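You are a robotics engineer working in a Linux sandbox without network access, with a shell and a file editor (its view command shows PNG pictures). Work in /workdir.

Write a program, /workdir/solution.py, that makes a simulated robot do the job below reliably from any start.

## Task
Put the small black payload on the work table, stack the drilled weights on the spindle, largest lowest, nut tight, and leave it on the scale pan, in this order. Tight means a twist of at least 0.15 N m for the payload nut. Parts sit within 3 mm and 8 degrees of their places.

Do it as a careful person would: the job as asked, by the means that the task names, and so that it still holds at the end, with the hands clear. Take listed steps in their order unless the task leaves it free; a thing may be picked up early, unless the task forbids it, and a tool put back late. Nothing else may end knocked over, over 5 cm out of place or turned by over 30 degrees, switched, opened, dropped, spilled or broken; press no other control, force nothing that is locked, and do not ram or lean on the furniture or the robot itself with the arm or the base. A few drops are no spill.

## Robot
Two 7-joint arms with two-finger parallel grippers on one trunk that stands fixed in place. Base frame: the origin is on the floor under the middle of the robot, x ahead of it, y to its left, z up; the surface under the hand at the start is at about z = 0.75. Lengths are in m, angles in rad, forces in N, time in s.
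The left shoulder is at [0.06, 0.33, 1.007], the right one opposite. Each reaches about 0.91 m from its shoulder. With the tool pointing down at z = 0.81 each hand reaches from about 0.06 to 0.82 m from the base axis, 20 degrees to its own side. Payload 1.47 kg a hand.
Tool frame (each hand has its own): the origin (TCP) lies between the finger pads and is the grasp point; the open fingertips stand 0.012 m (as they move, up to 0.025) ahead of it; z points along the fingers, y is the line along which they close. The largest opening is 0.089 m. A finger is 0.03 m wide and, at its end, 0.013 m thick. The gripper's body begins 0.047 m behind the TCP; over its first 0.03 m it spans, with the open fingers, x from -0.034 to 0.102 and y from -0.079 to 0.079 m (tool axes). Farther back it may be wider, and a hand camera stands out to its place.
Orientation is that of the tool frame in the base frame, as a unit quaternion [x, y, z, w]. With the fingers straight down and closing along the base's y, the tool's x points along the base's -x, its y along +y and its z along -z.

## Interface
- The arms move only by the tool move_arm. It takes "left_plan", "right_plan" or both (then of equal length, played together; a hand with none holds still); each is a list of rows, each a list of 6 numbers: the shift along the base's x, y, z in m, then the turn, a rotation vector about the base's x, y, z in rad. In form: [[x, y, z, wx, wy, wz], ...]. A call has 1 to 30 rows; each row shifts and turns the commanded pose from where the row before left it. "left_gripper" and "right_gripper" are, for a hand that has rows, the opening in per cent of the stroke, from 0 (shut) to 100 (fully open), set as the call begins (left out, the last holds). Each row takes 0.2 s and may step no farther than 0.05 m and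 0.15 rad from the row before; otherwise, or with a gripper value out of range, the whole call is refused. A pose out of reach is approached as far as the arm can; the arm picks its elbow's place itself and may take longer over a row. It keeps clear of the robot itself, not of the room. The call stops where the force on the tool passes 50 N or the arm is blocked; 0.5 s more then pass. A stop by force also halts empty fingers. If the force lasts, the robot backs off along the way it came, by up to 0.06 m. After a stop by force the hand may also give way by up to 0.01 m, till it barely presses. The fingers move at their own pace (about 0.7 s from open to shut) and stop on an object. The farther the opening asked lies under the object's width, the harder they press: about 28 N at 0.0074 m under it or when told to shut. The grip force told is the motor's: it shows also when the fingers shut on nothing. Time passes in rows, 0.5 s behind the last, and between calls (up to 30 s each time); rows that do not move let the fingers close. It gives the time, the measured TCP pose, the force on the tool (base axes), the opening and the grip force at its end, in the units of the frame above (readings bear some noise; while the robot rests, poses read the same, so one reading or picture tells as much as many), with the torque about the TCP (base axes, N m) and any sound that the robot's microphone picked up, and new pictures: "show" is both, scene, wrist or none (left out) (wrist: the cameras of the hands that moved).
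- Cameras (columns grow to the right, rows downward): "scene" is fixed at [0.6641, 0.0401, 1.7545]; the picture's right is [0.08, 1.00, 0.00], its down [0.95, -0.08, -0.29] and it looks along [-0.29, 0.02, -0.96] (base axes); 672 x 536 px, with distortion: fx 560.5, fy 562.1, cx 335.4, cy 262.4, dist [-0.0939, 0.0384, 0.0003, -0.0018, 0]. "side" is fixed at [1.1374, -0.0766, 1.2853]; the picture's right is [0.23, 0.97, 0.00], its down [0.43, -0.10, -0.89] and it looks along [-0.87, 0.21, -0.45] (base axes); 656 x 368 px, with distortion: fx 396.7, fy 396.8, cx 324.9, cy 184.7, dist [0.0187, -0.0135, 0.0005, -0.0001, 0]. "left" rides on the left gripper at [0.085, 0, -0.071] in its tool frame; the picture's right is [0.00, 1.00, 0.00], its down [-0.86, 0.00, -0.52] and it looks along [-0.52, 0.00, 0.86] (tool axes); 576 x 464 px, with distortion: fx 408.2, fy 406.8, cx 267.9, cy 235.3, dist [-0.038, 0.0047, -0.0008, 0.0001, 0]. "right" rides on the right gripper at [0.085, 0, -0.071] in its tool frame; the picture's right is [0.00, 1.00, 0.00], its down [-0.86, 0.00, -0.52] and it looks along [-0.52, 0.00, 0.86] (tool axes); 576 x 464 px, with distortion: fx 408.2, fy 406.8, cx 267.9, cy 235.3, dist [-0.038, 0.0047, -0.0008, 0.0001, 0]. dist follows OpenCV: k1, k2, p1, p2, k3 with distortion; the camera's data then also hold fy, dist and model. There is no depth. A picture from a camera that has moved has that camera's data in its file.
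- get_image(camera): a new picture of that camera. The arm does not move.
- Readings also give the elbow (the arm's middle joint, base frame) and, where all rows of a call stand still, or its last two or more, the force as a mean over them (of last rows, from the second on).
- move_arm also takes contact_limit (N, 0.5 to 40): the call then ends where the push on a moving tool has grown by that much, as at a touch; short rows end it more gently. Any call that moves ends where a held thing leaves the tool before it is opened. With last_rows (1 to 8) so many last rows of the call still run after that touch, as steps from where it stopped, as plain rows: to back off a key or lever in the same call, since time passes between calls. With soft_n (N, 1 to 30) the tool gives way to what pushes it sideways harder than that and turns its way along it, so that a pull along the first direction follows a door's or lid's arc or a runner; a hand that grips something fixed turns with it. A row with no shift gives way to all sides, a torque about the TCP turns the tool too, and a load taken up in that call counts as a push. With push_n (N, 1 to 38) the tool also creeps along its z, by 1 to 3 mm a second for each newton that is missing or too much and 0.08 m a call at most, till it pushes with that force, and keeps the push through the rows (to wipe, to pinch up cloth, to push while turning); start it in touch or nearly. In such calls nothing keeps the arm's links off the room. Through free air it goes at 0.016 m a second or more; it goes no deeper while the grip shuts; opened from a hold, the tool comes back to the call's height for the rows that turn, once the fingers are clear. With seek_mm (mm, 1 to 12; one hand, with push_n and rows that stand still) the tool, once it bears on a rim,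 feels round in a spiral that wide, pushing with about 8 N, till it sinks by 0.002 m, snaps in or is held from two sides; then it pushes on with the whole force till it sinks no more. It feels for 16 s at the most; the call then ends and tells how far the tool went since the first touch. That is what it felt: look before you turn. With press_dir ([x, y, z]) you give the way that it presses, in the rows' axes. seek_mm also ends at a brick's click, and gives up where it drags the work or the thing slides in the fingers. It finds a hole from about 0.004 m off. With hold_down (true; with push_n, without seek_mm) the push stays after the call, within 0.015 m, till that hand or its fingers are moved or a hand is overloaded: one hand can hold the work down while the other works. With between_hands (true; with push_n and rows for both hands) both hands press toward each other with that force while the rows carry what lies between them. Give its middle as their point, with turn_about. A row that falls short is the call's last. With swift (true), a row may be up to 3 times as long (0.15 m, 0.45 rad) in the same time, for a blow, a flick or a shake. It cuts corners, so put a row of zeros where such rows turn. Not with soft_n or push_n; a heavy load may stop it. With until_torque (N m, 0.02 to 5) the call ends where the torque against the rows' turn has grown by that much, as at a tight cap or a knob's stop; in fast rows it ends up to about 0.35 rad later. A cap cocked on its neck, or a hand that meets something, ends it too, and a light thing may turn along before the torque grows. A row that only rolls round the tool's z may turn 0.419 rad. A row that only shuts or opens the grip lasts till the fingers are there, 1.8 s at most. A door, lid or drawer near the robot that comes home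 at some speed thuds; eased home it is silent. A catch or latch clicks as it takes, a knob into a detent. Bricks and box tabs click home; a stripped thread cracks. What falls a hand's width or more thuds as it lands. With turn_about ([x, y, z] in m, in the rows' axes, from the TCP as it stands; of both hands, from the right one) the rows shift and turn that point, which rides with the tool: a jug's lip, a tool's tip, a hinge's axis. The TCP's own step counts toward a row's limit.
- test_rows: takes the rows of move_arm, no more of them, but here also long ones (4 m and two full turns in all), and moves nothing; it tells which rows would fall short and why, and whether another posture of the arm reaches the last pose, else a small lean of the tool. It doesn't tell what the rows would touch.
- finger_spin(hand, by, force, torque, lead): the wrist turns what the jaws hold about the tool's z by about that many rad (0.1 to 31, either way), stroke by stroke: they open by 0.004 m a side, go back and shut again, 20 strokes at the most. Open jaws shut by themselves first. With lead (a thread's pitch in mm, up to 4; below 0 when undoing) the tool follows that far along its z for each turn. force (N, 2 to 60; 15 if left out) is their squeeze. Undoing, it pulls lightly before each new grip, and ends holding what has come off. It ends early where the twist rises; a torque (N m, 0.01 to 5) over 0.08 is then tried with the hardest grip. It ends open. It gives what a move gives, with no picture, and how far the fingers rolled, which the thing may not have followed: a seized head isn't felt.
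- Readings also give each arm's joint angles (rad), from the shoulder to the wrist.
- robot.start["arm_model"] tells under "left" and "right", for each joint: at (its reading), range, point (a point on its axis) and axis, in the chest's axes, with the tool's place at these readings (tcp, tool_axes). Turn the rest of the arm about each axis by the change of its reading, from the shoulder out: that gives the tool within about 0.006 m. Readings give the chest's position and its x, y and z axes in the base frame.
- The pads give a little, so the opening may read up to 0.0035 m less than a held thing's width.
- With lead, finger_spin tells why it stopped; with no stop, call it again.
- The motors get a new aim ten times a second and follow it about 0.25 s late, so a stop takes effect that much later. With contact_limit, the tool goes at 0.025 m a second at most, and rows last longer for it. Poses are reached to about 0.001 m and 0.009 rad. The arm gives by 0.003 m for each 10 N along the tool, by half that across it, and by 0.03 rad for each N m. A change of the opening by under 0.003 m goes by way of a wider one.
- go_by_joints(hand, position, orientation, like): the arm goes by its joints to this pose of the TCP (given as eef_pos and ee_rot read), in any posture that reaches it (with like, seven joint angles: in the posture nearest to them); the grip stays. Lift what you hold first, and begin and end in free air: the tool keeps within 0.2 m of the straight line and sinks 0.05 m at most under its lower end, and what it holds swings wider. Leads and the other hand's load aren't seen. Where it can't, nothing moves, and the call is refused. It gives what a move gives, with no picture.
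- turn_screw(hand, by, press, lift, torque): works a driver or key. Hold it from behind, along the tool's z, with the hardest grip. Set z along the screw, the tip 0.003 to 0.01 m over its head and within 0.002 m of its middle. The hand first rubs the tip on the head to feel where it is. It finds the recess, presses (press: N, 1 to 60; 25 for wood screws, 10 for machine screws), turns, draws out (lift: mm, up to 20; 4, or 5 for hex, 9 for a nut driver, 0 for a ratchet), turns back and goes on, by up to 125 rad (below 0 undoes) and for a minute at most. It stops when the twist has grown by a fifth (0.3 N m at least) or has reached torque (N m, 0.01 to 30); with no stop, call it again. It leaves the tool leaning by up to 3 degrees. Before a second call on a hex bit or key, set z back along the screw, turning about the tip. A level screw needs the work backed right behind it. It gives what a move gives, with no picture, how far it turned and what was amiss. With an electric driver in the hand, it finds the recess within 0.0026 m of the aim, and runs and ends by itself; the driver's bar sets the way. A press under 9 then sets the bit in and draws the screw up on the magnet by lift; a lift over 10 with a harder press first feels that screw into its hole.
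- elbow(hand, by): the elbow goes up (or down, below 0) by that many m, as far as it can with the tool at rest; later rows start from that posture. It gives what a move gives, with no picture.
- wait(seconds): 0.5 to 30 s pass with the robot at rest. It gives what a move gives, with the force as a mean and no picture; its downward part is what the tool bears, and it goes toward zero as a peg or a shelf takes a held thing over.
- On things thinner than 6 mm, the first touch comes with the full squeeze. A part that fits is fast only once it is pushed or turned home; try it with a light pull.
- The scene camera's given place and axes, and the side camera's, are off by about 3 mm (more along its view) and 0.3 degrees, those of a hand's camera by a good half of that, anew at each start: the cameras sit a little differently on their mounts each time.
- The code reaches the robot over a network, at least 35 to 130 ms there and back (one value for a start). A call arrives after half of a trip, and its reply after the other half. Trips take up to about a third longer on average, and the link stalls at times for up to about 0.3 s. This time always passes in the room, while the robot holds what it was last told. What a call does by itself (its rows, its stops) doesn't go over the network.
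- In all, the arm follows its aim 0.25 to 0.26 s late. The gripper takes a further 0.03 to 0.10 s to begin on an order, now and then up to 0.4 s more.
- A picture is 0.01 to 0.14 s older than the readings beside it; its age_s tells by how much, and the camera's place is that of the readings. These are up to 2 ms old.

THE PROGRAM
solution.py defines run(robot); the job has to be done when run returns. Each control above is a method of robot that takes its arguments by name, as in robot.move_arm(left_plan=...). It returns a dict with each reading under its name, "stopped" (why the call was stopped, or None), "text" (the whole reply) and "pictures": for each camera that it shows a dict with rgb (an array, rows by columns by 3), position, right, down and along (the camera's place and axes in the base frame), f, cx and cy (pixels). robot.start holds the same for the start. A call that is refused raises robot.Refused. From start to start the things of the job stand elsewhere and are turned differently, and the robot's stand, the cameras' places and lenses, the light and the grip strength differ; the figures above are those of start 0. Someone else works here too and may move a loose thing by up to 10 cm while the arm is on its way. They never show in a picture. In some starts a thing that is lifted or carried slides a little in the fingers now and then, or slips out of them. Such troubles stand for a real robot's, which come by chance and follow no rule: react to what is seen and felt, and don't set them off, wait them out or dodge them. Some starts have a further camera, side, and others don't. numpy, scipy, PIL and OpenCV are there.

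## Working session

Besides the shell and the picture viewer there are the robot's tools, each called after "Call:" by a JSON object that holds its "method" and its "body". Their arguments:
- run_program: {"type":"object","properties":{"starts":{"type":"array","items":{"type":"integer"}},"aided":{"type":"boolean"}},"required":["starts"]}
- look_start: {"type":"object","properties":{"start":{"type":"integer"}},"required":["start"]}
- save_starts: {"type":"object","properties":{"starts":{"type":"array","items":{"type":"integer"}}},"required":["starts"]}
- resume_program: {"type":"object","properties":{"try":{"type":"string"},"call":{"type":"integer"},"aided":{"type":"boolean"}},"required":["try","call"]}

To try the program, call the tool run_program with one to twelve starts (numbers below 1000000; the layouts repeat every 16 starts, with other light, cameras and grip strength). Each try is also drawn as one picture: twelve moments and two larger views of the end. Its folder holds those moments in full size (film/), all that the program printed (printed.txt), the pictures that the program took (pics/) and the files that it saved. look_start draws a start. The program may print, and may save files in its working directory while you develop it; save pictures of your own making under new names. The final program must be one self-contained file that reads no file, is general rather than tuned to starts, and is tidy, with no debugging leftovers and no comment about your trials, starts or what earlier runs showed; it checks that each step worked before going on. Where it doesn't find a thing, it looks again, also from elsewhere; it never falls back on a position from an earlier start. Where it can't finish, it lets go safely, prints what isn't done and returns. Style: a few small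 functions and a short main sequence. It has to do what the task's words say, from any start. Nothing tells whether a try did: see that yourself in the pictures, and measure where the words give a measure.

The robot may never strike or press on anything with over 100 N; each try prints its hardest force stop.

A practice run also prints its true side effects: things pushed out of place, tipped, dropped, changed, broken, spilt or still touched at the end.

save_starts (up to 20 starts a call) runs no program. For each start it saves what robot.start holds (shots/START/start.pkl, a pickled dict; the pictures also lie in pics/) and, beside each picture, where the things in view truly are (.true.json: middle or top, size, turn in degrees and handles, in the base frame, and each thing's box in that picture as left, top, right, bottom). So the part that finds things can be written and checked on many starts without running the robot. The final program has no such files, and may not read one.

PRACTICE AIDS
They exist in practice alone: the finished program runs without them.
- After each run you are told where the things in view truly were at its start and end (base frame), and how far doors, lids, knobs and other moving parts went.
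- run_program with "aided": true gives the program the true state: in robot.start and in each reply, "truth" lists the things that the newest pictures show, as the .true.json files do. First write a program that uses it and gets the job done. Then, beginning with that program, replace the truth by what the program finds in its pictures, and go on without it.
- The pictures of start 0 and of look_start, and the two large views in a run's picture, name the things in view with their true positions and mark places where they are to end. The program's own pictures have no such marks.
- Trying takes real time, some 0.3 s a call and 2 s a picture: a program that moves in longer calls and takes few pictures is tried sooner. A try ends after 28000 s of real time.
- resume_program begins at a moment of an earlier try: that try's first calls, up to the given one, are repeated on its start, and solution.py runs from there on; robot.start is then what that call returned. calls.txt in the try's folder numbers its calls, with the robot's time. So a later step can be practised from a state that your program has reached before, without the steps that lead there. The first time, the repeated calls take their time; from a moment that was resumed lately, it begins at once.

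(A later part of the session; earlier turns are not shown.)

Call:
{"method": "run_program", "body": {"starts": [3,4,13], "aided": true}}

```text
start 3: the program ran to its end; ended at 1330 s after 648 calls; force stops 0; side effects: none; picture: runs/036_start3/film.png
truly, at the start (base frame, m): small black payload middle [0.512, 0.266, 0.875], turned 9.0 degrees; work table top [0.707, -0.15, 0.75], turned 0.0 degrees; scale pan top [0.516, 0.271, 0.857], turned 1.0 degrees; payload spindle middle [0.376, -0.003, 0.785], turned -121.0 degrees; large drilled weight middle [0.289, 0.192, 0.76], turned -21.0 degrees; medium drilled weight middle [0.538, 0.043, 0.758], turned -12.0 degrees; small drilled weight middle [0.684, 0.056, 0.756], turned 106.0 degrees; payload nut middle [0.672, -0.08, 0.757], turned 146.0 degrees; two kilo iron weight middle [0.401, 0.262, 0.879], turned 37.0 degrees; one kilo iron weight middle [0.35, -0.136, 0.773], turned 4.0 degrees; five hundred gram iron weight middle [0.446, -0.128, 0.769], turned -6.0 degrees; wooden weight tray middle [0.44, -0.135, 0.758], turned 0.0 degrees; hundred gram iron weight middle [0.518, -0.106, 0.764], turned -12.0 degrees; two hundred gram iron weight middle [0.518, -0.16, 0.766], turned 10.0 degrees; steel scale pan middle [0.46, 0.27, 0.851], turned 1.0 degrees; lab beaker middle [0.468, -0.312, 0.797], turned 65.0 degrees
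truly, at the end (base frame, m): small black payload middle [0.657, 0.269, 0.768], turned 9.0 degrees; work table top [0.707, -0.15, 0.75], turned 0.0 degrees; scale pan top [0.516, 0.271, 0.857], turned 1.0 degrees; payload spindle middle [0.511, 0.266, 0.892], turned -97.0 degrees; large drilled weight middle [0.511, 0.267, 0.877], turned 2.0 degrees; medium drilled weight middle [0.511, 0.267, 0.896], turned 8.0 degrees; small drilled weight middle [0.51, 0.267, 0.911], turned 62.0 degrees; payload nut middle [0.511, 0.266, 0.924], turned 102.0 degrees; lid middle [0.32, -0.485, 0.96], turned -55.0 degrees; water bottle middle [0.32, -0.485, 0.856], turned -55.0 degrees; ballast tub middle [0.428, -0.462, 0.793], turned 28.0 degrees; unit key middle [0.542, 0.14, 0.821], slid to -0.0 (shut 0.0, open 0.001); tare key middle [0.524, 0.14, 0.821], slid to -0.0 (shut 0.0, open 0.001); lab beaker middle [0.468, -0.312, 0.797], turned 65.0 degrees; zero key middle [0.507, 0.14, 0.821], slid to -0.0 (shut 0.0, open 0.001)
truly, parts that move: scale power switch turns from -12 (shut) to 12 (open) degrees: 12 at the start, 12 to 12 on the way, 12 at the end; zero key slides from 0 (shut) to 1 (open) mm: -0 at the start, -0 to -0 on the way, -0 at the end; tare key slides from 0 (shut) to 1 (open) mm: -0 at the start, -0 to -0 on the way, -0 at the end; unit key slides from 0 (shut) to 1 (open) mm: -0 at the start, -0 to -0 on the way, -0 at the end; pieces key slides from 0 (shut) to 1 (open) mm: -0 at the start, -0 to -0 on the way, -0 at the end; memory plus key slides from 0 (shut) to 1 (open) mm: -0 at the start, -0 to -0 on the way, -0 at the end; cal key slides from 0 (shut) to 1 (open) mm: -0 at the start, -0 to -0 on the way, -0 at the end; weight case lid turns from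 0 (shut) to 105 (open) degrees: -0 at the start, -0 to -0 on the way, -0 at the end
Could not put the payload on the table: the nut slipped out of the fingers.
Could not put the nut on the spindle: the nut slipped out of the fingers.
Could not tighten the nut: the nut has not caught the thread.
Could not tighten the nut: the nut slipped out of the fingers.
Could not tighten the nut: the nut will not stand upright.
Could not tighten the nut: the nut slipped out of the fingers.
The nut is tight: 0.24 N m.
Done.

start 4: the program ran to its end; ended at 784 s after 374 calls; force stops 0; side effects: none; picture: runs/036_start4/film.png
truly, at the start (base frame, m): small black payload middle [0.477, 0.238, 0.875], turned 2.0 degrees; work table top [0.657, -0.15, 0.75], turned 0.0 degrees; scale pan top [0.481, 0.242, 0.857], turned -6.0 degrees; payload spindle middle [0.281, -0.001, 0.785], turned -74.0 degrees; large drilled weight middle [0.538, 0.013, 0.76], turned 116.0 degrees; medium drilled weight middle [0.243, 0.083, 0.758], turned -30.0 degrees; small drilled weight middle [0.464, -0.004, 0.756], turned -114.0 degrees; payload nut middle [0.643, 0.036, 0.757], turned -6.0 degrees; two kilo iron weight middle [0.366, 0.249, 0.879], turned 29.0 degrees; steel scale pan middle [0.425, 0.248, 0.851], turned -6.0 degrees; scale power switch middle [0.304, 0.225, 0.805], turned to 12.0 degrees (shut -12.0, open 12.0); five hundred gram iron weight middle [0.396, -0.128, 0.769], turned -6.0 degrees; zero key middle [0.455, 0.114, 0.821], slid to -0.0 (shut 0.0, open 0.001); pieces key middle [0.448, 0.099, 0.809], slid to -0.0 (shut 0.0, open 0.001); tare key middle [0.473, 0.112, 0.821], slid to -0.0 (shut 0.0, open 0.001); memory plus key middle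 [0.466, 0.097, 0.809], slid to -0.0 (shut 0.0, open 0.001)
truly, at the end (base frame, m): small black payload middle [0.623, 0.236, 0.768], turned 2.0 degrees; scale pan top [0.481, 0.242, 0.857], turned -6.0 degrees; payload spindle middle [0.471, 0.242, 0.892], turned -5.0 degrees; large drilled weight middle [0.472, 0.242, 0.877], turned -174.0 degrees; medium drilled weight middle [0.47, 0.242, 0.896], turned 39.0 degrees; small drilled weight middle [0.472, 0.242, 0.911], turned -25.0 degrees; payload nut middle [0.471, 0.242, 0.924], turned 62.0 degrees; lid middle [0.27, -0.485, 0.96], turned -55.0 degrees; water bottle middle [0.27, -0.485, 0.856], turned -55.0 degrees; ballast tub middle [0.378, -0.462, 0.793], turned 28.0 degrees; jar lid middle [0.585, -0.415, 0.834], turned -35.0 degrees; lab beaker middle [0.418, -0.312, 0.797], turned 65.0 degrees
truly, parts that move: scale power switch turns from -12 (shut) to 12 (open) degrees: 12 at the start, 12 to 12 on the way, 12 at the end; zero key slides from 0 (shut) to 1 (open) mm: -0 at the start, -0 to -0 on the way, -0 at the end; pieces key slides from 0 (shut) to 1 (open) mm: -0 at the start, -0 to -0 on the way, -0 at the end; tare key slides from 0 (shut) to 1 (open) mm: -0 at the start, -0 to -0 on the way, -0 at the end; memory plus key slides from 0 (shut) to 1 (open) mm: -0 at the start, -0 to -0 on the way, -0 at the end; unit key slides from 0 (shut) to 1 (open) mm: -0 at the start, -0 to -0 on the way, -0 at the end; cal key slides from 0 (shut) to 1 (open) mm: -0 at the start, -0 to -0 on the way, -0 at the end; weight case lid turns from 0 (shut) to 105 (open) degrees: -0 at the start, -0 to -0 on the way, -0 at the end
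Could not put the payload on the table: the fingers missed the nut.
The nut is tight: 0.30 N m.
Done.

start 13: the program ran to its end; ended at 1771 s after 769 calls; force stops 0; side effects: none; picture: runs/036_start13/film.png
truly, at the start (base frame, m): small black payload middle [0.595, 0.263, 0.875], turned 14.0 degrees; work table top [0.757, -0.15, 0.75], turned 0.0 degrees; scale pan top [0.599, 0.268, 0.857], turned 6.0 degrees; payload spindle middle [0.461, 0.004, 0.785], turned 167.0 degrees; large drilled weight middle [0.592, 0.021, 0.76], turned -156.0 degrees; medium drilled weight middle [0.319, -0.03, 0.758], turned -174.0 degrees; small drilled weight middle [0.726, -0.041, 0.756], turned -65.0 degrees; payload nut middle [0.75, 0.135, 0.757], turned 66.0 degrees; two kilo iron weight middle [0.485, 0.25, 0.879], turned 42.0 degrees; one kilo iron weight middle [0.4, -0.136, 0.773], turned 4.0 degrees; scale power switch middle [0.43, 0.213, 0.805], turned to 12.0 degrees (shut -12.0, open 12.0); steel scale pan middle [0.543, 0.262, 0.851], turned 6.0 degrees; five hundred gram iron weight middle [0.496, -0.128, 0.769], turned -6.0 degrees; lid middle [0.37, -0.485, 0.96], turned -55.0 degrees; wooden weight tray middle [0.49, -0.135, 0.758], turned 0.0 degrees; steel weighing bowl middle [0.4, -0.3, 0.774], turned 0.0 degrees
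truly, at the end (base frame, m): small black payload middle [0.736, 0.26, 0.768], turned 14.0 degrees; work table top [0.757, -0.15, 0.75], turned 0.0 degrees; scale pan top [0.599, 0.268, 0.857], turned 6.0 degrees; payload spindle middle [0.596, 0.263, 0.892], turned 172.0 degrees; large drilled weight middle [0.597, 0.263, 0.877], turned -154.0 degrees; medium drilled weight middle [0.597, 0.263, 0.896], turned -177.0 degrees; small drilled weight middle [0.597, 0.264, 0.911], turned 158.0 degrees; payload nut middle [0.596, 0.263, 0.924], turned 51.0 degrees; lid middle [0.37, -0.485, 0.96], turned -55.0 degrees; water bottle middle [0.37, -0.485, 0.856], turned -55.0 degrees; two kilo iron weight middle [0.485, 0.25, 0.879], turned 42.0 degrees; unit key middle [0.637, 0.141, 0.821], slid to -0.0 (shut 0.0, open 0.001); tare key middle [0.619, 0.139, 0.821], slid to -0.0 (shut 0.0, open 0.001); zero key middle [0.601, 0.137, 0.821], slid to -0.0 (shut 0.0, open 0.001); steel scale pan middle [0.543, 0.262, 0.851], turned 6.0 degrees; ballast tub middle [0.478, -0.462, 0.793], turned 28.0 degrees
truly, parts that move: scale power switch turns from -12 (shut) to 12 (open) degrees: 12 at the start, 12 to 12 on the way, 12 at the end; unit key slides from 0 (shut) to 1 (open) mm: -0 at the start, -0 to -0 on the way, -0 at the end; tare key slides from 0 (shut) to 1 (open) mm: -0 at the start, -0 to -0 on the way, -0 at the end; zero key slides from 0 (shut) to 1 (open) mm: -0 at the start, -0 to -0 on the way, -0 at the end; pieces key slides from 0 (shut) to 1 (open) mm: -0 at the start, -0 to -0 on the way, -0 at the end; cal key slides from 0 (shut) to 1 (open) mm: -0 at the start, -0 to -0 on the way, -0 at the end; memory plus key slides from 0 (shut) to 1 (open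) mm: -0 at the start, -0 to -0 on the way, -0 at the end; weight case lid turns from 0 (shut) to 105 (open) degrees: -0 at the start, -0 to -0 on the way, -0 at the end
Could not put the small weight on the spindle: the fingers missed the small weight.
Could not put the small weight on the spindle: the small weight slipped out of the fingers.
Could not tighten the nut: the nut has not caught the thread.
Could not tighten the nut: the nut slipped out of the fingers.
Could not tighten the nut: no way to carry the nut.
Could not free the hands: no way to carry the nut.
Could not free the hands: no way to carry the nut.
Could not free the hands: no way to carry the nut.
Could not tighten the nut: the nut slipped out of the fingers.
Could not tighten the nut: the nut has not caught the thread.
The nut is tight: 0.26 N m.
Done.
```

```bash
cd /workdir; ls; cat build.sh; wc -l src/*.py
```

```text
base.py
build.sh
cal.py
clean.py
cmd_.py
data.py
drops.py
ed.py
exp1.py
held.py
holes.py
kin.py
lg.py
mont.py
off.py
pics
py
runs
shots
solution.py
src
src_v1
src_v2
src_v3
src_v4
src_v5
src_v6
start0
t1.py
t_a.py
t_arm.py
t_col.py
t_cov.py
t_dbg.py
t_dbg2.py
t_fall.py
t_find.py
t_fit.py
t_gl.py
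t_inv.py
t_iron.py
t_map.py
t_par.py
t_pay.py
t_res.py
t_route.py
t_slips.py
t_sv.py
t_sweep.py
t_taper.py
t_taper2.py
t_thr.py
t_top.py
t_top2.py
t_turn.py
tr.sh
truth.py
viz
#!/bin/sh
# ./build.sh [dev [scenario]]
cd /workdir; cat src/head.py src/vision.py src/arm.py src/job.py > clean.py
if [ "$1" = dev ]; then cat clean.py src/dev.py ${2:+src/scen_$2.py} > solution.py; else cp clean.py solution.py; fi
python3 -c "import ast;ast.parse(open('solution.py').read())" && wc -l clean.py
  231 src/arm.py
   87 src/dev.py
   62 src/head.py
  551 src/job.py
   15 src/scen_drop.py
   25 src/scen_lay.py
   15 src/scen_nut.py
   19 src/scen_stroke.py
   26 src/scen_tip.py
  306 src/vision.py
 1337 total
```

```bash
cd /workdir; cat src/head.py src/vision.py
```

```text
"""Takes the payload off the scale, stacks the drilled weights on the spindle, tightens the nut
and leaves the stack on the scale pan."""
from collections import namedtuple
from functools import partial
from itertools import product, starmap, takewhile

import cv2
import numpy as np
from scipy import ndimage
from scipy.optimize import least_squares
from scipy.spatial import ConvexHull
from scipy.spatial.transform import Rotation

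Pose = namedtuple("Pose", "position yaw tilt")
Sighting = namedtuple("Sighting", "foot yaw score misfit lean", defaults=[0.0])
Hold = namedtuple("Hold", "part offset tilt")
# A part's outline has `radius` (half the width across flats) at `height`, and `low_radius` at `low`.
# `top` is the height of its middle: the hole's mouth, the rod's tip or the screw's head.
# The fingertips grip it `grip_height` over its foot.
Part = namedtuple("Part", "name colour hexagon radius height low_radius low top grip_width grip_height")

LARGE = Part("large weight", "iron", True, 0.023, 0.021, 0.0202, 0.001, 0.0198, 0.046, 0.003)
MEDIUM = Part("medium weight", "iron", True, 0.017, 0.017, 0.015, 0.001, 0.016, 0.034, 0.003)
SMALL = Part("small weight", "iron", True, 0.0136, 0.013, 0.012, 0.001, 0.0123, 0.0272, 0.003)
NUT = Part("nut", "brass", False, 0.0127, 0.014, 0.0127, 0.0045, 0.0144, 0.0258, 0.003)
SPINDLE = Part("spindle", "steel", False, 0.022, 0.009, 0.022, 0.009, 0.07, 0.006, 0.045)
STACK = Part("stack", "iron", True, 0.023, 0.03, 0.0202, 0.01, 0.074, 0.0258, 0.063)
BOLTED = Part("bolted stack", "brass", False, 0.013, 0.074, 0.013, 0.074, 0.074, 0.0258, 0.063)
DROPPED_STACK = BOLTED._replace(name="dropped stack", grip_width=0.046, grip_height=0.003)
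PAYLOAD = LARGE._replace(name="payload", top=0.038)
BIG_WEIGHT = LARGE._replace(name="weight on the pan", radius=0.056, height=0.044, low_radius=0.05)
STACKS = STACK, BOLTED, DROPPED_STACK
THIRD_RINGS = {PAYLOAD: [(0.017, 0.036)], NUT: [(0.007, 0.0)]}
# Where a toppled stack shows each colour: mm along it from the large weight's base, to either side, and up.
TOPPLED_MARKS = {"steel": [(0, 0, 50), (-1, 12, 47)],
                 "brass": [(58, 0, 26), (57, 9, 22)],
                 "iron": [(14, 22, 30), (18, 0, 46), (34, 15, 25), (46, 11, 21)],
                 "light": [(14, 30, 28), (34, 23, 22), (47, 19, 18)]}

TABLE, PAN, CLUTTER_TOP, TALL_TOP, HOVER = 0.75, 0.857, 0.795, 0.97, 0.94
CARRY_LEVELS = CLUTTER_TOP + 0.015, PAN + 0.02, PAN + 0.085, TALL_TOP + 0.01
ROD_TIP, ROD_RADIUS, HOLE_RADIUS, SCREW_RADIUS = 0.82, 0.003, 0.0037, 0.005
SEATS = {LARGE: 0.759, MEDIUM: 0.780, SMALL: 0.797, NUT: 0.810}
SCALE_SIZE = np.array([0.233, 0.289])
AREA = (0.16, 0.92), (-0.3, 0.62)
FULL_OPENING, ELBOW_BULGE, WORK_MARGIN = 0.0889, 0.11, 0.12
UP = np.array([0.0, 0.0, 1.0])

PARKS = {"left": Pose(np.array([0.64, 0.12, 1.25]), 2.8, 0.8),
         "right": Pose(np.array([0.35, -0.45, 1.2]), 2.75, 0.3)}
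LOOKOUTS = {"right": [Pose(np.array([0.30, 0.02, 1.04]), -np.pi / 2, 0.7),
                      Pose(np.array([0.50, -0.06, 1.04]), np.pi, 0.54)],
            "left": [Pose(np.array([0.68, 0.05, 1.04]), np.pi, 0.54),
                     Pose(np.array([0.60, 0.20, 1.08]), np.pi, 0.25)]}
CALIBRATION_VIEWS = [(-1, -0.03, 0.95), (-1, -0.04, 0.88), (-1, 0.06, 0.88), (1, 0.06, 0.88), (1, -0.04, 0.88),
                     (0, -0.03, 0.88), (0, 0.05, 0.88)]
MEETING = np.array([0.45, 0.0, 0.95])
TILTS, LOW_TILTS = np.radians([0, 8, 16, 24, 32, -8, -16]), np.radians([-16, -22])
WOUND, STROKE, STROKES = np.radians(335), np.radians(310), 8
NUDGES = 0.001 * np.array([[0, 0], [0, 0], [1.2, 0], [-1.2, 0], [0, 1], [0, -1]])
TIGHT_ENOUGH, AMPLY_TIGHT = 0.18, 0.24
SURE = 0.6


def unit(angle):
    return np.stack([np.cos(angle), np.sin(angle), np.zeros_like(angle)], -1)


def apart(a, b):
    return np.linalg.norm((a - b)[..., :2], axis=-1)


def plane(xs, ys, z):
    return np.stack(np.broadcast_arrays(xs[:, None], ys[None, :], z), -1)


class View:
    """A picture with its camera, and its colours measured against the table's wood."""

    def __init__(self, picture, mount_error=np.zeros(6)):
        self.lens = picture
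        self.correct(mount_error)
        rgb = cv2.GaussianBlur(picture["rgb"].astype(np.float32), (0, 0), 0.7) + 6
        light = rgb.mean(2)
        red, yellow = np.log(rgb[..., 0] / rgb[..., 1]), np.log(rgb[..., 1] / rgb[..., 2])
        woody = (red > 0.12) & (red < 0.55) & (yellow > 0.2) & (yellow < 0.75) & (light > 70)
        red0, yellow0, light0 = [np.median(c[woody]) if woody.any() else usual
                                 for c, usual in ((red, 0.3), (yellow, 0.4), (light, 150))]
        shade = light / np.float32(light0)
        red, yellow = red - np.float32(red0), yellow - np.float32(yellow0)
        brass = np.clip((yellow - red) / 0.6, 0, 1)
        grey = np.clip(-(red + yellow) / np.float32(red0 + yellow0), 0, 1)
        steel = grey * np.minimum(shade / 0.4, 1)
        glare = ndimage.binary_dilation((steel > 0.8) & (shade > 1.1))
        bore = ndimage.binary_dilation(ndimage.binary_fill_holes(glare) & ~glare & (brass > 0.5), iterations=4)
        brass[glare & ndimage.binary_propagation(bore, mask=glare)] = 1
        self.layers = {
            "light": shade,
            "bright": np.log(shade),
            "dark": -np.log(shade),
            "iron": (1 - np.minimum(shade / 0.8, 1)) * (0.7 + 0.3 * grey),
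            "brass": ndimage.grey_closing(brass, 5),
            "steel": steel,
            "wood": np.float32((abs(red) < 0.18) & (abs(yellow) < 0.16) & (shade > 0.68)),
        }

    def correct(self, mount_error):
        axes = np.array([self.lens[k] for k in ("right", "down", "along")]).T
        self.eye = self.lens["position"] + axes @ mount_error[:3]
        self.axes = axes @ Rotation.from_rotvec(mount_error[3:]).as_matrix()
        return self

    def project(self, points):
        local = (points - self.eye) @ self.axes
        depth = np.maximum(local[..., 2], 1e-6)
        x, y = np.clip(local[..., 0] / depth, -1.2, 1.2), np.clip(local[..., 1] / depth, -1.2, 1.2)
        k1, k2, p1, p2, k3 = self.lens["dist"]
        r2 = x * x + y * y
        gain = 1 + r2 * (k1 + r2 * (k2 + r2 * k3))
        u = x * gain + 2 * p1 * x * y + p2 * (r2 + 2 * x * x)
        v = y * gain + 2 * p2 * x * y + p1 * (r2 + 2 * y * y)
        return self.lens["f"] * u + self.lens["cx"], self.lens["fy"] * v + self.lens["cy"]

    def sample(self, layer, points):
        u, v = self.project(points)
        return ndimage.map_coordinates(self.layers[layer], [v, u], order=1)

    def pixel_size(self, point):
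        return np.linalg.norm(point - self.eye) / self.lens["f"]


def outline(view, part, foot, yaw):
    """Points of a standing part's silhouette, and their outward directions."""
    if part.hexagon:
        out = unit(np.repeat(yaw + np.radians(np.arange(30, 390, 60)), 12))
        shape = out + np.tile(np.linspace(-0.45, 0.45, 12), 6)[:, None] * np.cross(UP, out)
    else:
        shape = out = unit(np.radians(np.arange(0, 360, 5.0)))
    top = foot + part.radius * shape + part.height * UP
    low = foot + part.low_radius * shape + part.low * UP
    side_shows = (np.cross(np.cross(UP, out), top - low) * (view.eye - top)).sum(1) > 0
    return np.where(side_shows[:, None], low, top), out


def edge_offsets(view, layer, points, out, reach):
    """How far outward of each point the layer falls most steeply, and by how much."""
    step = view.pixel_size(points[0]) / 2
    offsets = np.arange(-int(reach / step) - 3, int(reach / step) + 4) * step
    profile = view.sample(layer, points[:, None] + offsets[:, None] * out[:, None])
    fall = profile[:, :-4] - profile[:, 4:]
    best, rows = fall[:, 1:-1].argmax(1) + 1, np.arange(len(fall))
    before, peak, after = (fall[rows, best + k] for k in (-1, 0, 1))
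    vertex = np.clip((before - after) / np.minimum(before - 2 * peak + after, -1e-9) / 2, -1, 1)
    return offsets[best + 2] + vertex * step, peak


def fit_edges(view, layer, model, foot, yaw, reach, faint):
    """Move a model onto the picture's edges. Gives the pose, the share that fits, and the misfit in size."""
    foot, size = np.array(foot, float), max(view.pixel_size(foot), 0.0004)
    for span in (reach, reach / 2, reach / 4, 0):
        points, out = model(foot, yaw)
        found, strength = edge_offsets(view, layer, points, out, max(span, 2.5 * size))
        design = np.c_[out[:, :2], np.cross(points - foot, out)[:, 2], np.ones(len(out))]
        trust = weight = np.clip(strength / faint - 1, 0, 1)
        for slack in np.geomspace(max(span, 2 * size), size, 5):
            normal = design.T @ (design * weight[:, None]) + np.diag([0.1, 0.1, 1e-5, 3])
            change = np.linalg.solve(normal, design.T @ (found * weight))
            weight = trust * np.exp(-((found - design @ change) / slack) ** 2)
        foot[:2] += change[:2]
        yaw += change[2]
    return Sighting(foot, yaw, weight.mean(), change[3])


def ring(radius, height, foot, yaw):
    out = unit(np.radians(np.arange(0, 360, 10.0)))
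    return foot + radius * out + height * UP, out


def ring_light(view, foot, radius, height):
    return view.sample("light", ring(radius, height, foot, 0)[0])


def patches(view, layer, radius, level, height):
    """Feet of the things that show a round patch of that layer, the likeliest first."""
    points = plane(np.arange(*AREA[0], 0.002), np.arange(*AREA[1], 0.002), level + height)
    cells = np.arange(-int(900 * radius), int(900 * radius) + 1) * 0.002 / radius
    r = np.hypot(cells[:, None], cells[None, :])
    inner, outer = r < 0.9, (r > 1.3) & (r < 1.8)
    response = cv2.filter2D(view.sample(layer, points), -1, inner / inner.sum() - outer / outer.sum())
    steep = apart(points, view.eye) < view.eye[2] - level
    peaks = (response > 0.15) & (response == ndimage.maximum_filter(response, 11)) & steep
    return points[peaks][np.argsort(-response[peaks])][:12] - height * UP


def fit_outline(view, part, foot, reach):
    fits = [fit_edges(view, part.colour, partial(outline, view, part), foot, yaw, reach, 0.08)
            for yaw in np.radians([0, 20, 40] if part.hexagon else [0])]
    return max(fits, key=lambda seen: seen.score)


def find_payload(view, part, level):
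    """The payload shows as a bright screw head in the middle of a black hexagon."""
    for foot in patches(view, "bright", SCREW_RADIUS, level, part.top):
        head = fit_edges(view, "bright", partial(ring, SCREW_RADIUS, part.top), foot, 0, 0.003, 0.1)
        inside, *around = (ring_light(view, head.foot, r, part.top) for r in (0.003, 0.009, 0.012, 0.015))
        if head.score > 0.6 and abs(head.misfit) < 0.001 and np.median(inside) > 1.5 * np.percentile(around, 95):
            body = fit_outline(view, part, head.foot, 0.003)
            if body.score > 0.2:
                yield head._replace(yaw=body.yaw, score=head.score + body.score / 2)


def find_upright(view, part, level):
    """Weights and nut are told by outline, size and hole, the spindle by its bare grey disc."""
    for foot in patches(view, part.colour, part.radius, level, 0.7 * part.height + 0.3 * part.low):
        seen = fit_outline(view, part, foot, max(0.006, part.radius / 4))
        middle, around = (np.median(ring_light(view, seen.foot, r, part.height - 0.001)) for r in (0.0015, 0.0065))
        if part is BIG_WEIGHT:
            likely = seen.score > 0.25 and abs(seen.misfit) < 0.004
        else:
            marked = around > 0.36 if part is SPINDLE else part in STACKS or middle < 0.8 * around
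            likely = marked and seen.score > 0.42 and abs(seen.misfit) < 0.0018
        if likely:
            yield seen


def corners(part, lean):
    """The corners of a part that leans over toward +x by that angle, from the table under its base's middle."""
    count = 6 if part.hexagon else 24
    out = unit((2 * np.arange(count) + 1) * np.pi / count) / np.cos(np.pi / count)
    rings = [(part.low_radius, part.low), (part.radius, part.height)] + THIRD_RINGS.get(part, [])
    points = Rotation.from_euler("y", lean).apply(np.concatenate([r * out + h * UP for r, h in rings]))
    return points - points[:, 2].min() * UP


def silhouette(view, shape, foot, yaw):
    """Points round the silhouette of a convex shape, and their outward directions."""
    rays = foot + shape @ cv2.Rodrigues(yaw * UP)[0].T - view.eye
    flat = view.eye + rays * rays[:, 2].mean() / rays[:, 2:]
    rim = flat[ConvexHull(flat[:, :2]).vertices]
    sides = np.roll(rim, -1, 0) - rim
    lengths = np.linalg.norm(sides, axis=1)
    along = (np.arange(72) + 0.5) / 72 * lengths.sum()
    side = np.searchsorted(lengths.cumsum(), along)
    ahead = sides[side] / lengths[side, None]
    return rim[side] + ahead * (along - (lengths.cumsum() - lengths)[side])[:, None], np.cross(ahead, UP)


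def find_fallen(view, part, level):
    """The part on its side, with its top toward the yaw, or a hexagonal one upside down."""
    on_side = np.pi / 2 - np.arctan2(part.radius - part.low_radius, part.height - part.low)
    for lean, yaws in [(on_side, np.radians(range(0, 360, 30)))] + [(np.pi, np.radians([0, 20, 40]))] * part.hexagon:
        shape = corners(part, lean)
        ahead, _, up = shape.mean(0)
        for middle in patches(view, part.colour, part.radius, level, up):
            model = partial(silhouette, view, shape)
            fits = [fit_edges(view, part.colour, model, middle - ahead * unit(yaw), yaw, 0.008, 0.08) for yaw in yaws]
            seen = max(fits, key=lambda seen: seen.score)
            if seen.score > (0.5 if part is PAYLOAD else SURE) and abs(seen.misfit) < 0.001:
                yield seen._replace(lean=lean)


def find_toppled(view, part, level):
    """The bolted stack on its side shows as a steel band, a dark cone and the brass nut in a row."""
    shifts, yaws = np.arange(-7, 8) * 0.002, np.radians(np.arange(0, 360, 5.0))
    axes = 0.001 * Rotation.from_rotvec(yaws[:, None] * UP).as_matrix()
    for middle in patches(view, "iron", LARGE.radius, level, 0.025):
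        feet = middle + plane(shifts, shifts, 0).reshape(-1, 1, 3) - 0.018 * unit(yaws)
        scores = np.prod([np.mean([view.sample(layer, feet + axes @ (along, side * aside, up))
                                   for along, aside, up in marks for side in (-1, 1)], 0)
                          for layer, marks in TOPPLED_MARKS.items()], 0)
        best = np.unravel_index(scores.argmax(), scores.shape)
        if scores[best] > 0.2:
            yield Sighting(feet[best], yaws[best[1]], scores[best], 0, np.radians(104))


def is_sure(seen):
    return seen.score > SURE and abs(seen.misfit) < 0.0012


def find(views, part, levels=(TABLE,), allowed=is_sure, fallen=False, doubt=lambda seen: 0):
    """The best sighting of the part at one of those levels, or None. Sharp views count for more."""
    finders = [find_payload if part is PAYLOAD else find_upright]
    finders += [find_toppled if part is DROPPED_STACK else find_fallen] * fallen
    found = [(seen.score - 100 * view.pixel_size(seen.foot) - doubt(seen), seen) for view in views for level in levels
             for finder in finders for seen in finder(view, part, level) if allowed(seen)]
    return max(found, key=lambda pair: pair[0])[1] if found else None


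def fit_hole(view, part, foot, reach):
    hole = partial(ring, HOLE_RADIUS, part.top)
    seen = fit_edges(view, "dark", hole, foot, 0, reach, 0.04)
    return seen.foot if seen.score > 0.4 and abs(seen.misfit) < 0.0007 else None


def rod_outline(view, lowest, foot, yaw):
    """The sides and the far end of the rod, where it stands out of the stack."""
    away = np.arctan2(*(foot - view.eye)[1::-1])
    out = unit(away + np.radians(np.r_[[-90.0] * 10, np.linspace(-60, 60, 12), [90] * 10]))
    sides = np.linspace(lowest + 0.005, ROD_TIP - 0.002, 10)
    heights = np.r_[sides, [ROD_TIP - 0.0017] * 12, sides] - foot[2]
    return foot + ROD_RADIUS * out + heights[:, None] * UP, out


def fit_rod(view, foot, seat):
    """The foot of the rod itself, where it can be made out over a stack as high as `seat`."""
    seen = fit_edges(view, "light", partial(rod_outline, view, seat), foot, 0, 0.002, 0.05)
    return seen.foot if seen.score > 0.5 and abs(seen.misfit) < 0.0008 and apart(seen.foot, foot) < 0.002 else foot


def convex(mask):
    rim = cv2.convexHull(cv2.findNonZero(np.uint8(mask)))
    return cv2.fillConvexPoly(np.zeros(mask.shape, np.uint8), rim, 1) > 0


class Table:
    """The table from above: the work area round the job's things, and how high all else is taken to stand."""

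    STEP = 0.004

    def __init__(self, views, payload, parts):
        self.points = plane(np.arange(*AREA[0], self.STEP), np.arange(*AREA[1], self.STEP), TABLE)
        wood = np.any([ndimage.binary_opening(view.sample("wood", self.points) > 0.9, np.ones((4, 4)))
                       for view in views], 0)
        top = convex(wood)
        self.left_edge = self.points[top][:, 1].max()
        self.scale = self.scale_outline(wood, payload)
        own = np.any([self.near(seen.foot, part.radius + 0.015) for part, seen in parts.items()], 0)
        clutter = ndimage.binary_opening(top & ~wood & ~own & (self.distance(self.scale) > 0.05), np.ones((4, 4)))
        self.inside = np.minimum(-self.distance(np.pad(top[1:-1, 1:-1], 1)),
                                 WORK_MARGIN - self.distance(convex(own | self.scale)))
        big = find(views, BIG_WEIGHT, [PAN], lambda seen: self.on_scale(seen.foot))
        tall = clutter & (self.inside < -0.05) | (self.points[..., 1] > self.left_edge)
        self.levels = [(CLUTTER_TOP, self.distance(clutter)),
                       (TALL_TOP, self.distance(tall)),
                       (PAN, self.distance(self.scale)),
                       (PAN + BIG_WEIGHT.height, self.distance(self.near(big.foot, 0.065) if big else self.scale))]

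    def scale_outline(self, wood, payload):
        """The rectangle of the scale's size, under the payload, that hides the table best."""
        def within(points, yaw, margin):
            sides = unit(yaw + np.array([0, np.pi / 2]))
            return (abs(points @ sides.T) < SCALE_SIZE / 2 + margin).all(-1)

        cells = np.arange(-55, 56) * self.STEP
        fits = []
        for yaw in np.radians(np.arange(-90, 90, 2.0)):
            inner, outer = (within(plane(cells, cells, 0), yaw, margin) for margin in (0, 0.015))
            match = cv2.filter2D(np.float32(wood), -1, np.float32(outer) - 3 * inner, borderType=0)
            match[~within(self.points - payload, yaw, -0.02)] = -np.inf
            fits.append((match.max(), yaw, match.argmax()))
        _, yaw, middle = max(fits)
        return within(self.points - self.points.reshape(-1, 3)[middle], yaw, 0.002)

    def distance(self, mask):
        return (ndimage.distance_transform_edt(~mask) - ndimage.distance_transform_edt(mask)) * self.STEP

    def cell(self, points):
        index = np.round((points - self.points[0, 0])[..., :2] / self.STEP).astype(int)
        return tuple(np.clip(index[..., k], 0, self.points.shape[k] - 1) for k in (0, 1))

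    def near(self, point, radius):
        return apart(self.points, point) < radius

    def block(self, point):
        self.levels.append((point[2] + 0.01, self.distance(self.near(point, 0.03))))

    def on_scale(self, point):
        return self.scale[self.cell(point)]
```

```bash
cd /workdir; cat src/arm.py
```

```text
class Trouble(Exception):
    """A step did not work."""


def orientation(pose):
    """Tool down, turned by yaw, and leaning by tilt about the line along which it closes."""
    return Rotation.from_euler("ZY", [pose.yaw, np.pi + pose.tilt]).as_matrix()


def at_height(pose, z):
    return pose._replace(position=np.r_[pose.position[:2], z])


def shifted(pose, shift):
    return pose._replace(position=pose.position + shift)


def hover_over(pose):
    return at_height(pose, max(HOVER, pose.position[2] + 0.09))


def leaning_back(pose, turn):
    """The stages by which a hand, a little over this pose, leans back."""
    return [shifted(pose, 0.03 * UP)._replace(tilt=pose.tilt + part) for part in np.linspace(0, turn, 6)]


def fingertip(width):
    """How far ahead of the TCP the fingertips stand at this opening."""
    return np.sqrt(0.055 ** 2 - (width / 2 - 0.009) ** 2) - 0.03


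def grip_pose(part, foot, yaw, tilt):
    tips = foot + (part.grip_height + 0.015 * abs(np.sin(tilt))) * UP
    return Pose(tips - orientation(Pose(tips, yaw, tilt))[:, 2] * fingertip(part.grip_width), yaw, tilt)


def hand_outline(width):
    """Points round the fingers, the body, the camera and the wrist, in the tool's axes."""
    fingers = [(x, width / 2 + thick, z) for x in (-0.015, 0, 0.015)
               for thick, z in ((0, fingertip(width)), (0.013, fingertip(width)), (0.02, 0), (0.03, -0.025))]
    rim = [(-0.034, 0), (-0.034, 0.055), (-0.02, 0.076), (0.02, 0.076), (0.102, 0.045), (0.102, 0)]
    body = [(x, y, z) for a, b in zip(rim, rim[1:]) for x, y in np.linspace(a, b, 5) for z in (-0.047, -0.09)]
    wrist = [(x, y, z) for x, y in ((-0.06, 0), (-0.042, 0.042), (0, 0.06)) for z in -np.geomspace(0.12, 0.3, 5)]
    half = np.array(fingers + body + wrist)
    return np.r_[half, half * [1, -1, 1]]


class Arm:
    def __init__(self, robot, side):
        self.robot, self.side, self.sign = robot, side, 1 if side == "left" else -1
        self.model = {key: np.array(value) for key, value in robot.start["arm_model"][side].items()}
        self.chest = np.array(robot.start["chest position"])
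        self.shoulder = self.chest + self.model["point"][0]
        self.wall = self.shoulder[1] + ELBOW_BULGE if side == "left" else np.inf
        self.other_hand = PARKS["right" if side == "left" else "left"].position
        self.mount_error, self.calibrated, self.parked, self.held = np.zeros(6), False, False, None
        self.dropped = set()
        self.read(robot.start)
        self.aim = self.position, self.rotation
        camera = robot.start["pictures"][side]
        self.mount = {key: self.rotation.T @ camera[key] for key in ("right", "down", "along")}
        self.mount["position"] = self.rotation.T @ (camera["position"] - self.position)

    def read(self, reply):
        self.position = np.array(reply[self.side + "_eef_pos"])
        self.rotation = Rotation.from_quat(reply[self.side + "_ee_rot"]).as_matrix()
        self.yaw = np.arctan2(-self.rotation[0, 1], self.rotation[1, 1])
        self.tilt = np.arctan2(self.rotation[2, 0], -self.rotation[2, 2])
        self.width = reply[self.side + "_gripper_width"]
        self.joints = np.array(reply[self.side + "_joint angles"])

    def call(self, control, aim, **arguments):
        """Run a control that aims the tool at a position and rotation, and notice a lost part."""
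        reply = getattr(self.robot, control)(**arguments)
        self.read(reply)
        arrived = not reply["stopped"] and np.linalg.norm(aim[0] - self.position) < 0.004
        self.aim = aim if arrived else (self.position, self.rotation)
        if self.held and (self.width < 0.7 * self.held.part.grip_width or "left the tool" in str(reply["stopped"])):
            part, self.held = self.held.part, None
            self.dropped.add(part)
            raise Trouble(f"the {part.name} slipped out of the fingers")
        return reply

    def held_foot(self):
        return self.position + self.rotation @ self.held.offset

    def holding_at(self, foot, yaw):
        """The pose that brings the held part's foot to that place."""
        pose = Pose(foot, yaw, self.held.tilt)
        return shifted(pose, -orientation(pose) @ self.held.offset)

    def extent(self):
        """Points round the hand and round the foot of what it holds, in the tool's axes."""
        rim = 1.15 * LARGE.radius * unit(np.arange(12) * np.pi / 6) @ self.rotation
        return np.r_[hand_outline(self.width), self.held.offset + rim]

    def bearing(self, point):
        return np.arctan2(point[1] - self.shoulder[1], point[0] - self.shoulder[0])

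    def chain(self, joints):
        """Where the joints' axes and the tool are at these angles."""
        turn, shift, points, axes = np.eye(3), self.chest, [], []
        for point, axis, angle in zip(self.model["point"], self.model["axis"], joints - self.model["at"]):
            points.append(turn @ point + shift)
            axes.append(turn @ axis)
            turn = turn @ cv2.Rodrigues(axis * angle)[0]
            shift = points[-1] - turn @ point
        return np.array(points), np.array(axes), turn @ self.model["tcp"] + shift, turn @ self.model["tool_axes"].T

    def posture(self, pose):
        """Joint angles for the pose, with the elbow up and clear of the wall and the parked hand, or None."""
        goal, bearing, free = orientation(pose), self.bearing(pose.position), [0, 1, 3, 4, 5, 6]
        roll = (pose.yaw - bearing) % (2 * np.pi) - np.pi
        joints = np.array([-self.sign * bearing, 0.2, 0, 1.6, 0, 1.35, self.sign * roll])
        for _ in range(20):
            points, axes, position, rotation = self.chain(joints)
            error = np.r_[pose.position - position, Rotation.from_matrix(goal @ rotation.T).as_rotvec()]
            if np.linalg.norm(error) < 1e-4:
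                low, high = self.model["range"].T
                easy = (joints > low + 0.1).all() and (joints < high - 0.1).all() and joints[3] > 0.62
                clear = points[3, 1] + ELBOW_BULGE * abs(axes[3, 1]) < self.wall
                return joints if easy and clear and np.linalg.norm(points[5] - self.other_hand) > 0.18 else None
            jacobian = np.c_[np.cross(axes, position - points), axes][free].T
            change = np.linalg.solve(jacobian.T @ jacobian + 1e-4 * np.eye(6), jacobian.T @ error)
            joints[free] += change / max(1, abs(change).max() / 0.5)
        return None

    def reaches(self, *poses):
        return all(self.posture(pose) is not None for pose in poses)

    def follows(self, poses):
        """Whether the arm gets from each of these poses to the next without a flip of the wrist."""
        return self.reaches(*poses) and abs(np.diff([self.posture(pose) for pose in poses], axis=0)).max() < 0.6

    def sweep(self, poses):
        """The points that the hand and what it holds pass, from pose to pose by the joints."""
        stops, extent = [self.posture(pose) for pose in poses], self.extent()
        way = [self.chain(joints)[2:] for a, b in zip(stops, stops[1:]) for joints in np.linspace(a, b, 20)]
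        return np.array([position + extent @ rotation.T for position, rotation in way])

    def is_over(self, pose):
        return apart(pose.position, self.position) < 0.012 and np.cos(pose.yaw - self.yaw) > 0.98

    def halfway_to(self, pose):
        middle = (self.position + pose.position) / 2
        rolls = np.array([self.yaw - self.bearing(self.position), pose.yaw - self.bearing(pose.position)])
        return Pose(middle, self.bearing(middle) + np.mean(rolls % (2 * np.pi)), (self.tilt + pose.tilt) / 2)

    def travel(self, pose, splits=2):
        """Go through free air by the joints, which keeps the elbow in a known place. A wide swing goes in stages."""
        joints, rotation = self.posture(pose), orientation(pose)
        if joints is None:
            raise Trouble(f"a place is out of the {self.side} arm's reach")
        self.parked = False
        try:
            reply = self.call("go_by_joints", (pose.position, rotation), hand=self.side, like=joints.tolist(),
                              position=pose.position.tolist(),
                              orientation=Rotation.from_matrix(rotation).as_quat().tolist())
        except self.robot.Refused:
            if not splits:
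                raise
            self.travel(self.halfway_to(pose), splits - 1)
            return self.travel(pose, splits - 1)
        if reply["stopped"] or np.linalg.norm(self.position - pose.position) > 0.01:
            raise Trouble(f"the {self.side} arm did not get there: {reply['stopped']}")

    def rows(self, shift=np.zeros(3), turn=np.zeros(3), count=1, **options):
        aim = self.aim[0] + shift, Rotation.from_rotvec(turn).as_matrix() @ self.aim[1]
        options[self.side + "_plan"] = [(np.r_[shift, turn] / count).tolist()] * count
        return self.call("move_arm", aim, **options)

    def move(self, position, rotation=None, step=0.03, **options):
        """Go in a straight line. Tells whether something stopped the hand."""
        shift = position - self.aim[0]
        turn = np.zeros(3) if rotation is None else Rotation.from_matrix(rotation @ self.aim[1].T).as_rotvec()
        count = int(min(30, 1 + max(np.linalg.norm(shift) / step, np.linalg.norm(turn) / 0.14)))
        return bool(self.rows(shift, turn, count, **options)["stopped"])

    def feel_to(self, position, limit=5, step=0.005):
        """Go slowly, up to the first touch. Tells whether there was one."""
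        return self.move(position, step=step, contact_limit=limit)

    def rise(self, z):
        if self.aim[0][2] < z - 0.002:
            self.move(np.r_[self.aim[0][:2], z])

    def spin(self, angle, **options):
        return self.rows(turn=angle * UP, count=int(np.ceil(abs(angle) / 0.4)), **options)

    def load(self):
        """The weight that hangs in the fingers."""
        return -self.rows(count=3)[self.side + "_mean force"][2]

    def fingers(self, width):
        self.held = None
        self.rows(**{self.side + "_gripper": min(100.0, 100 * width / FULL_OPENING)})

    def grips(self, width, slack=0.0025):
        """Shut the fingers. Tells whether they stopped on something of that width."""
        self.fingers(0)
        return abs(self.width - width) < slack

    def opening(self, part):
        return part.grip_width + (0.009 if self.calibrated and part in SEATS else 0.016)

    def open_up(self):
        self.fingers(max(self.opening(self.held.part), self.width + 0.008))

    def release(self):
        self.open_up()
        self.rise(max(HOVER, self.position[2] + 0.09))

    def let_go(self):
        """Lower what the hand holds till it meets something, and leave it there."""
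        self.feel_to(np.r_[self.aim[0][:2], TABLE], limit=6)
        self.open_up()

    def look(self):
        """A picture, with the camera placed by the tool's pose, which is the steadier reading."""
        picture = dict(self.rows(show="wrist")["pictures"][self.side])
        picture.update({key: self.rotation @ vector for key, vector in self.mount.items()})
        picture["position"] += self.position
        return View(picture, self.mount_error)

    def park(self):
        if not self.parked:
            self.rise(HOVER)
            self.travel(PARKS[self.side])
            self.parked = True
```

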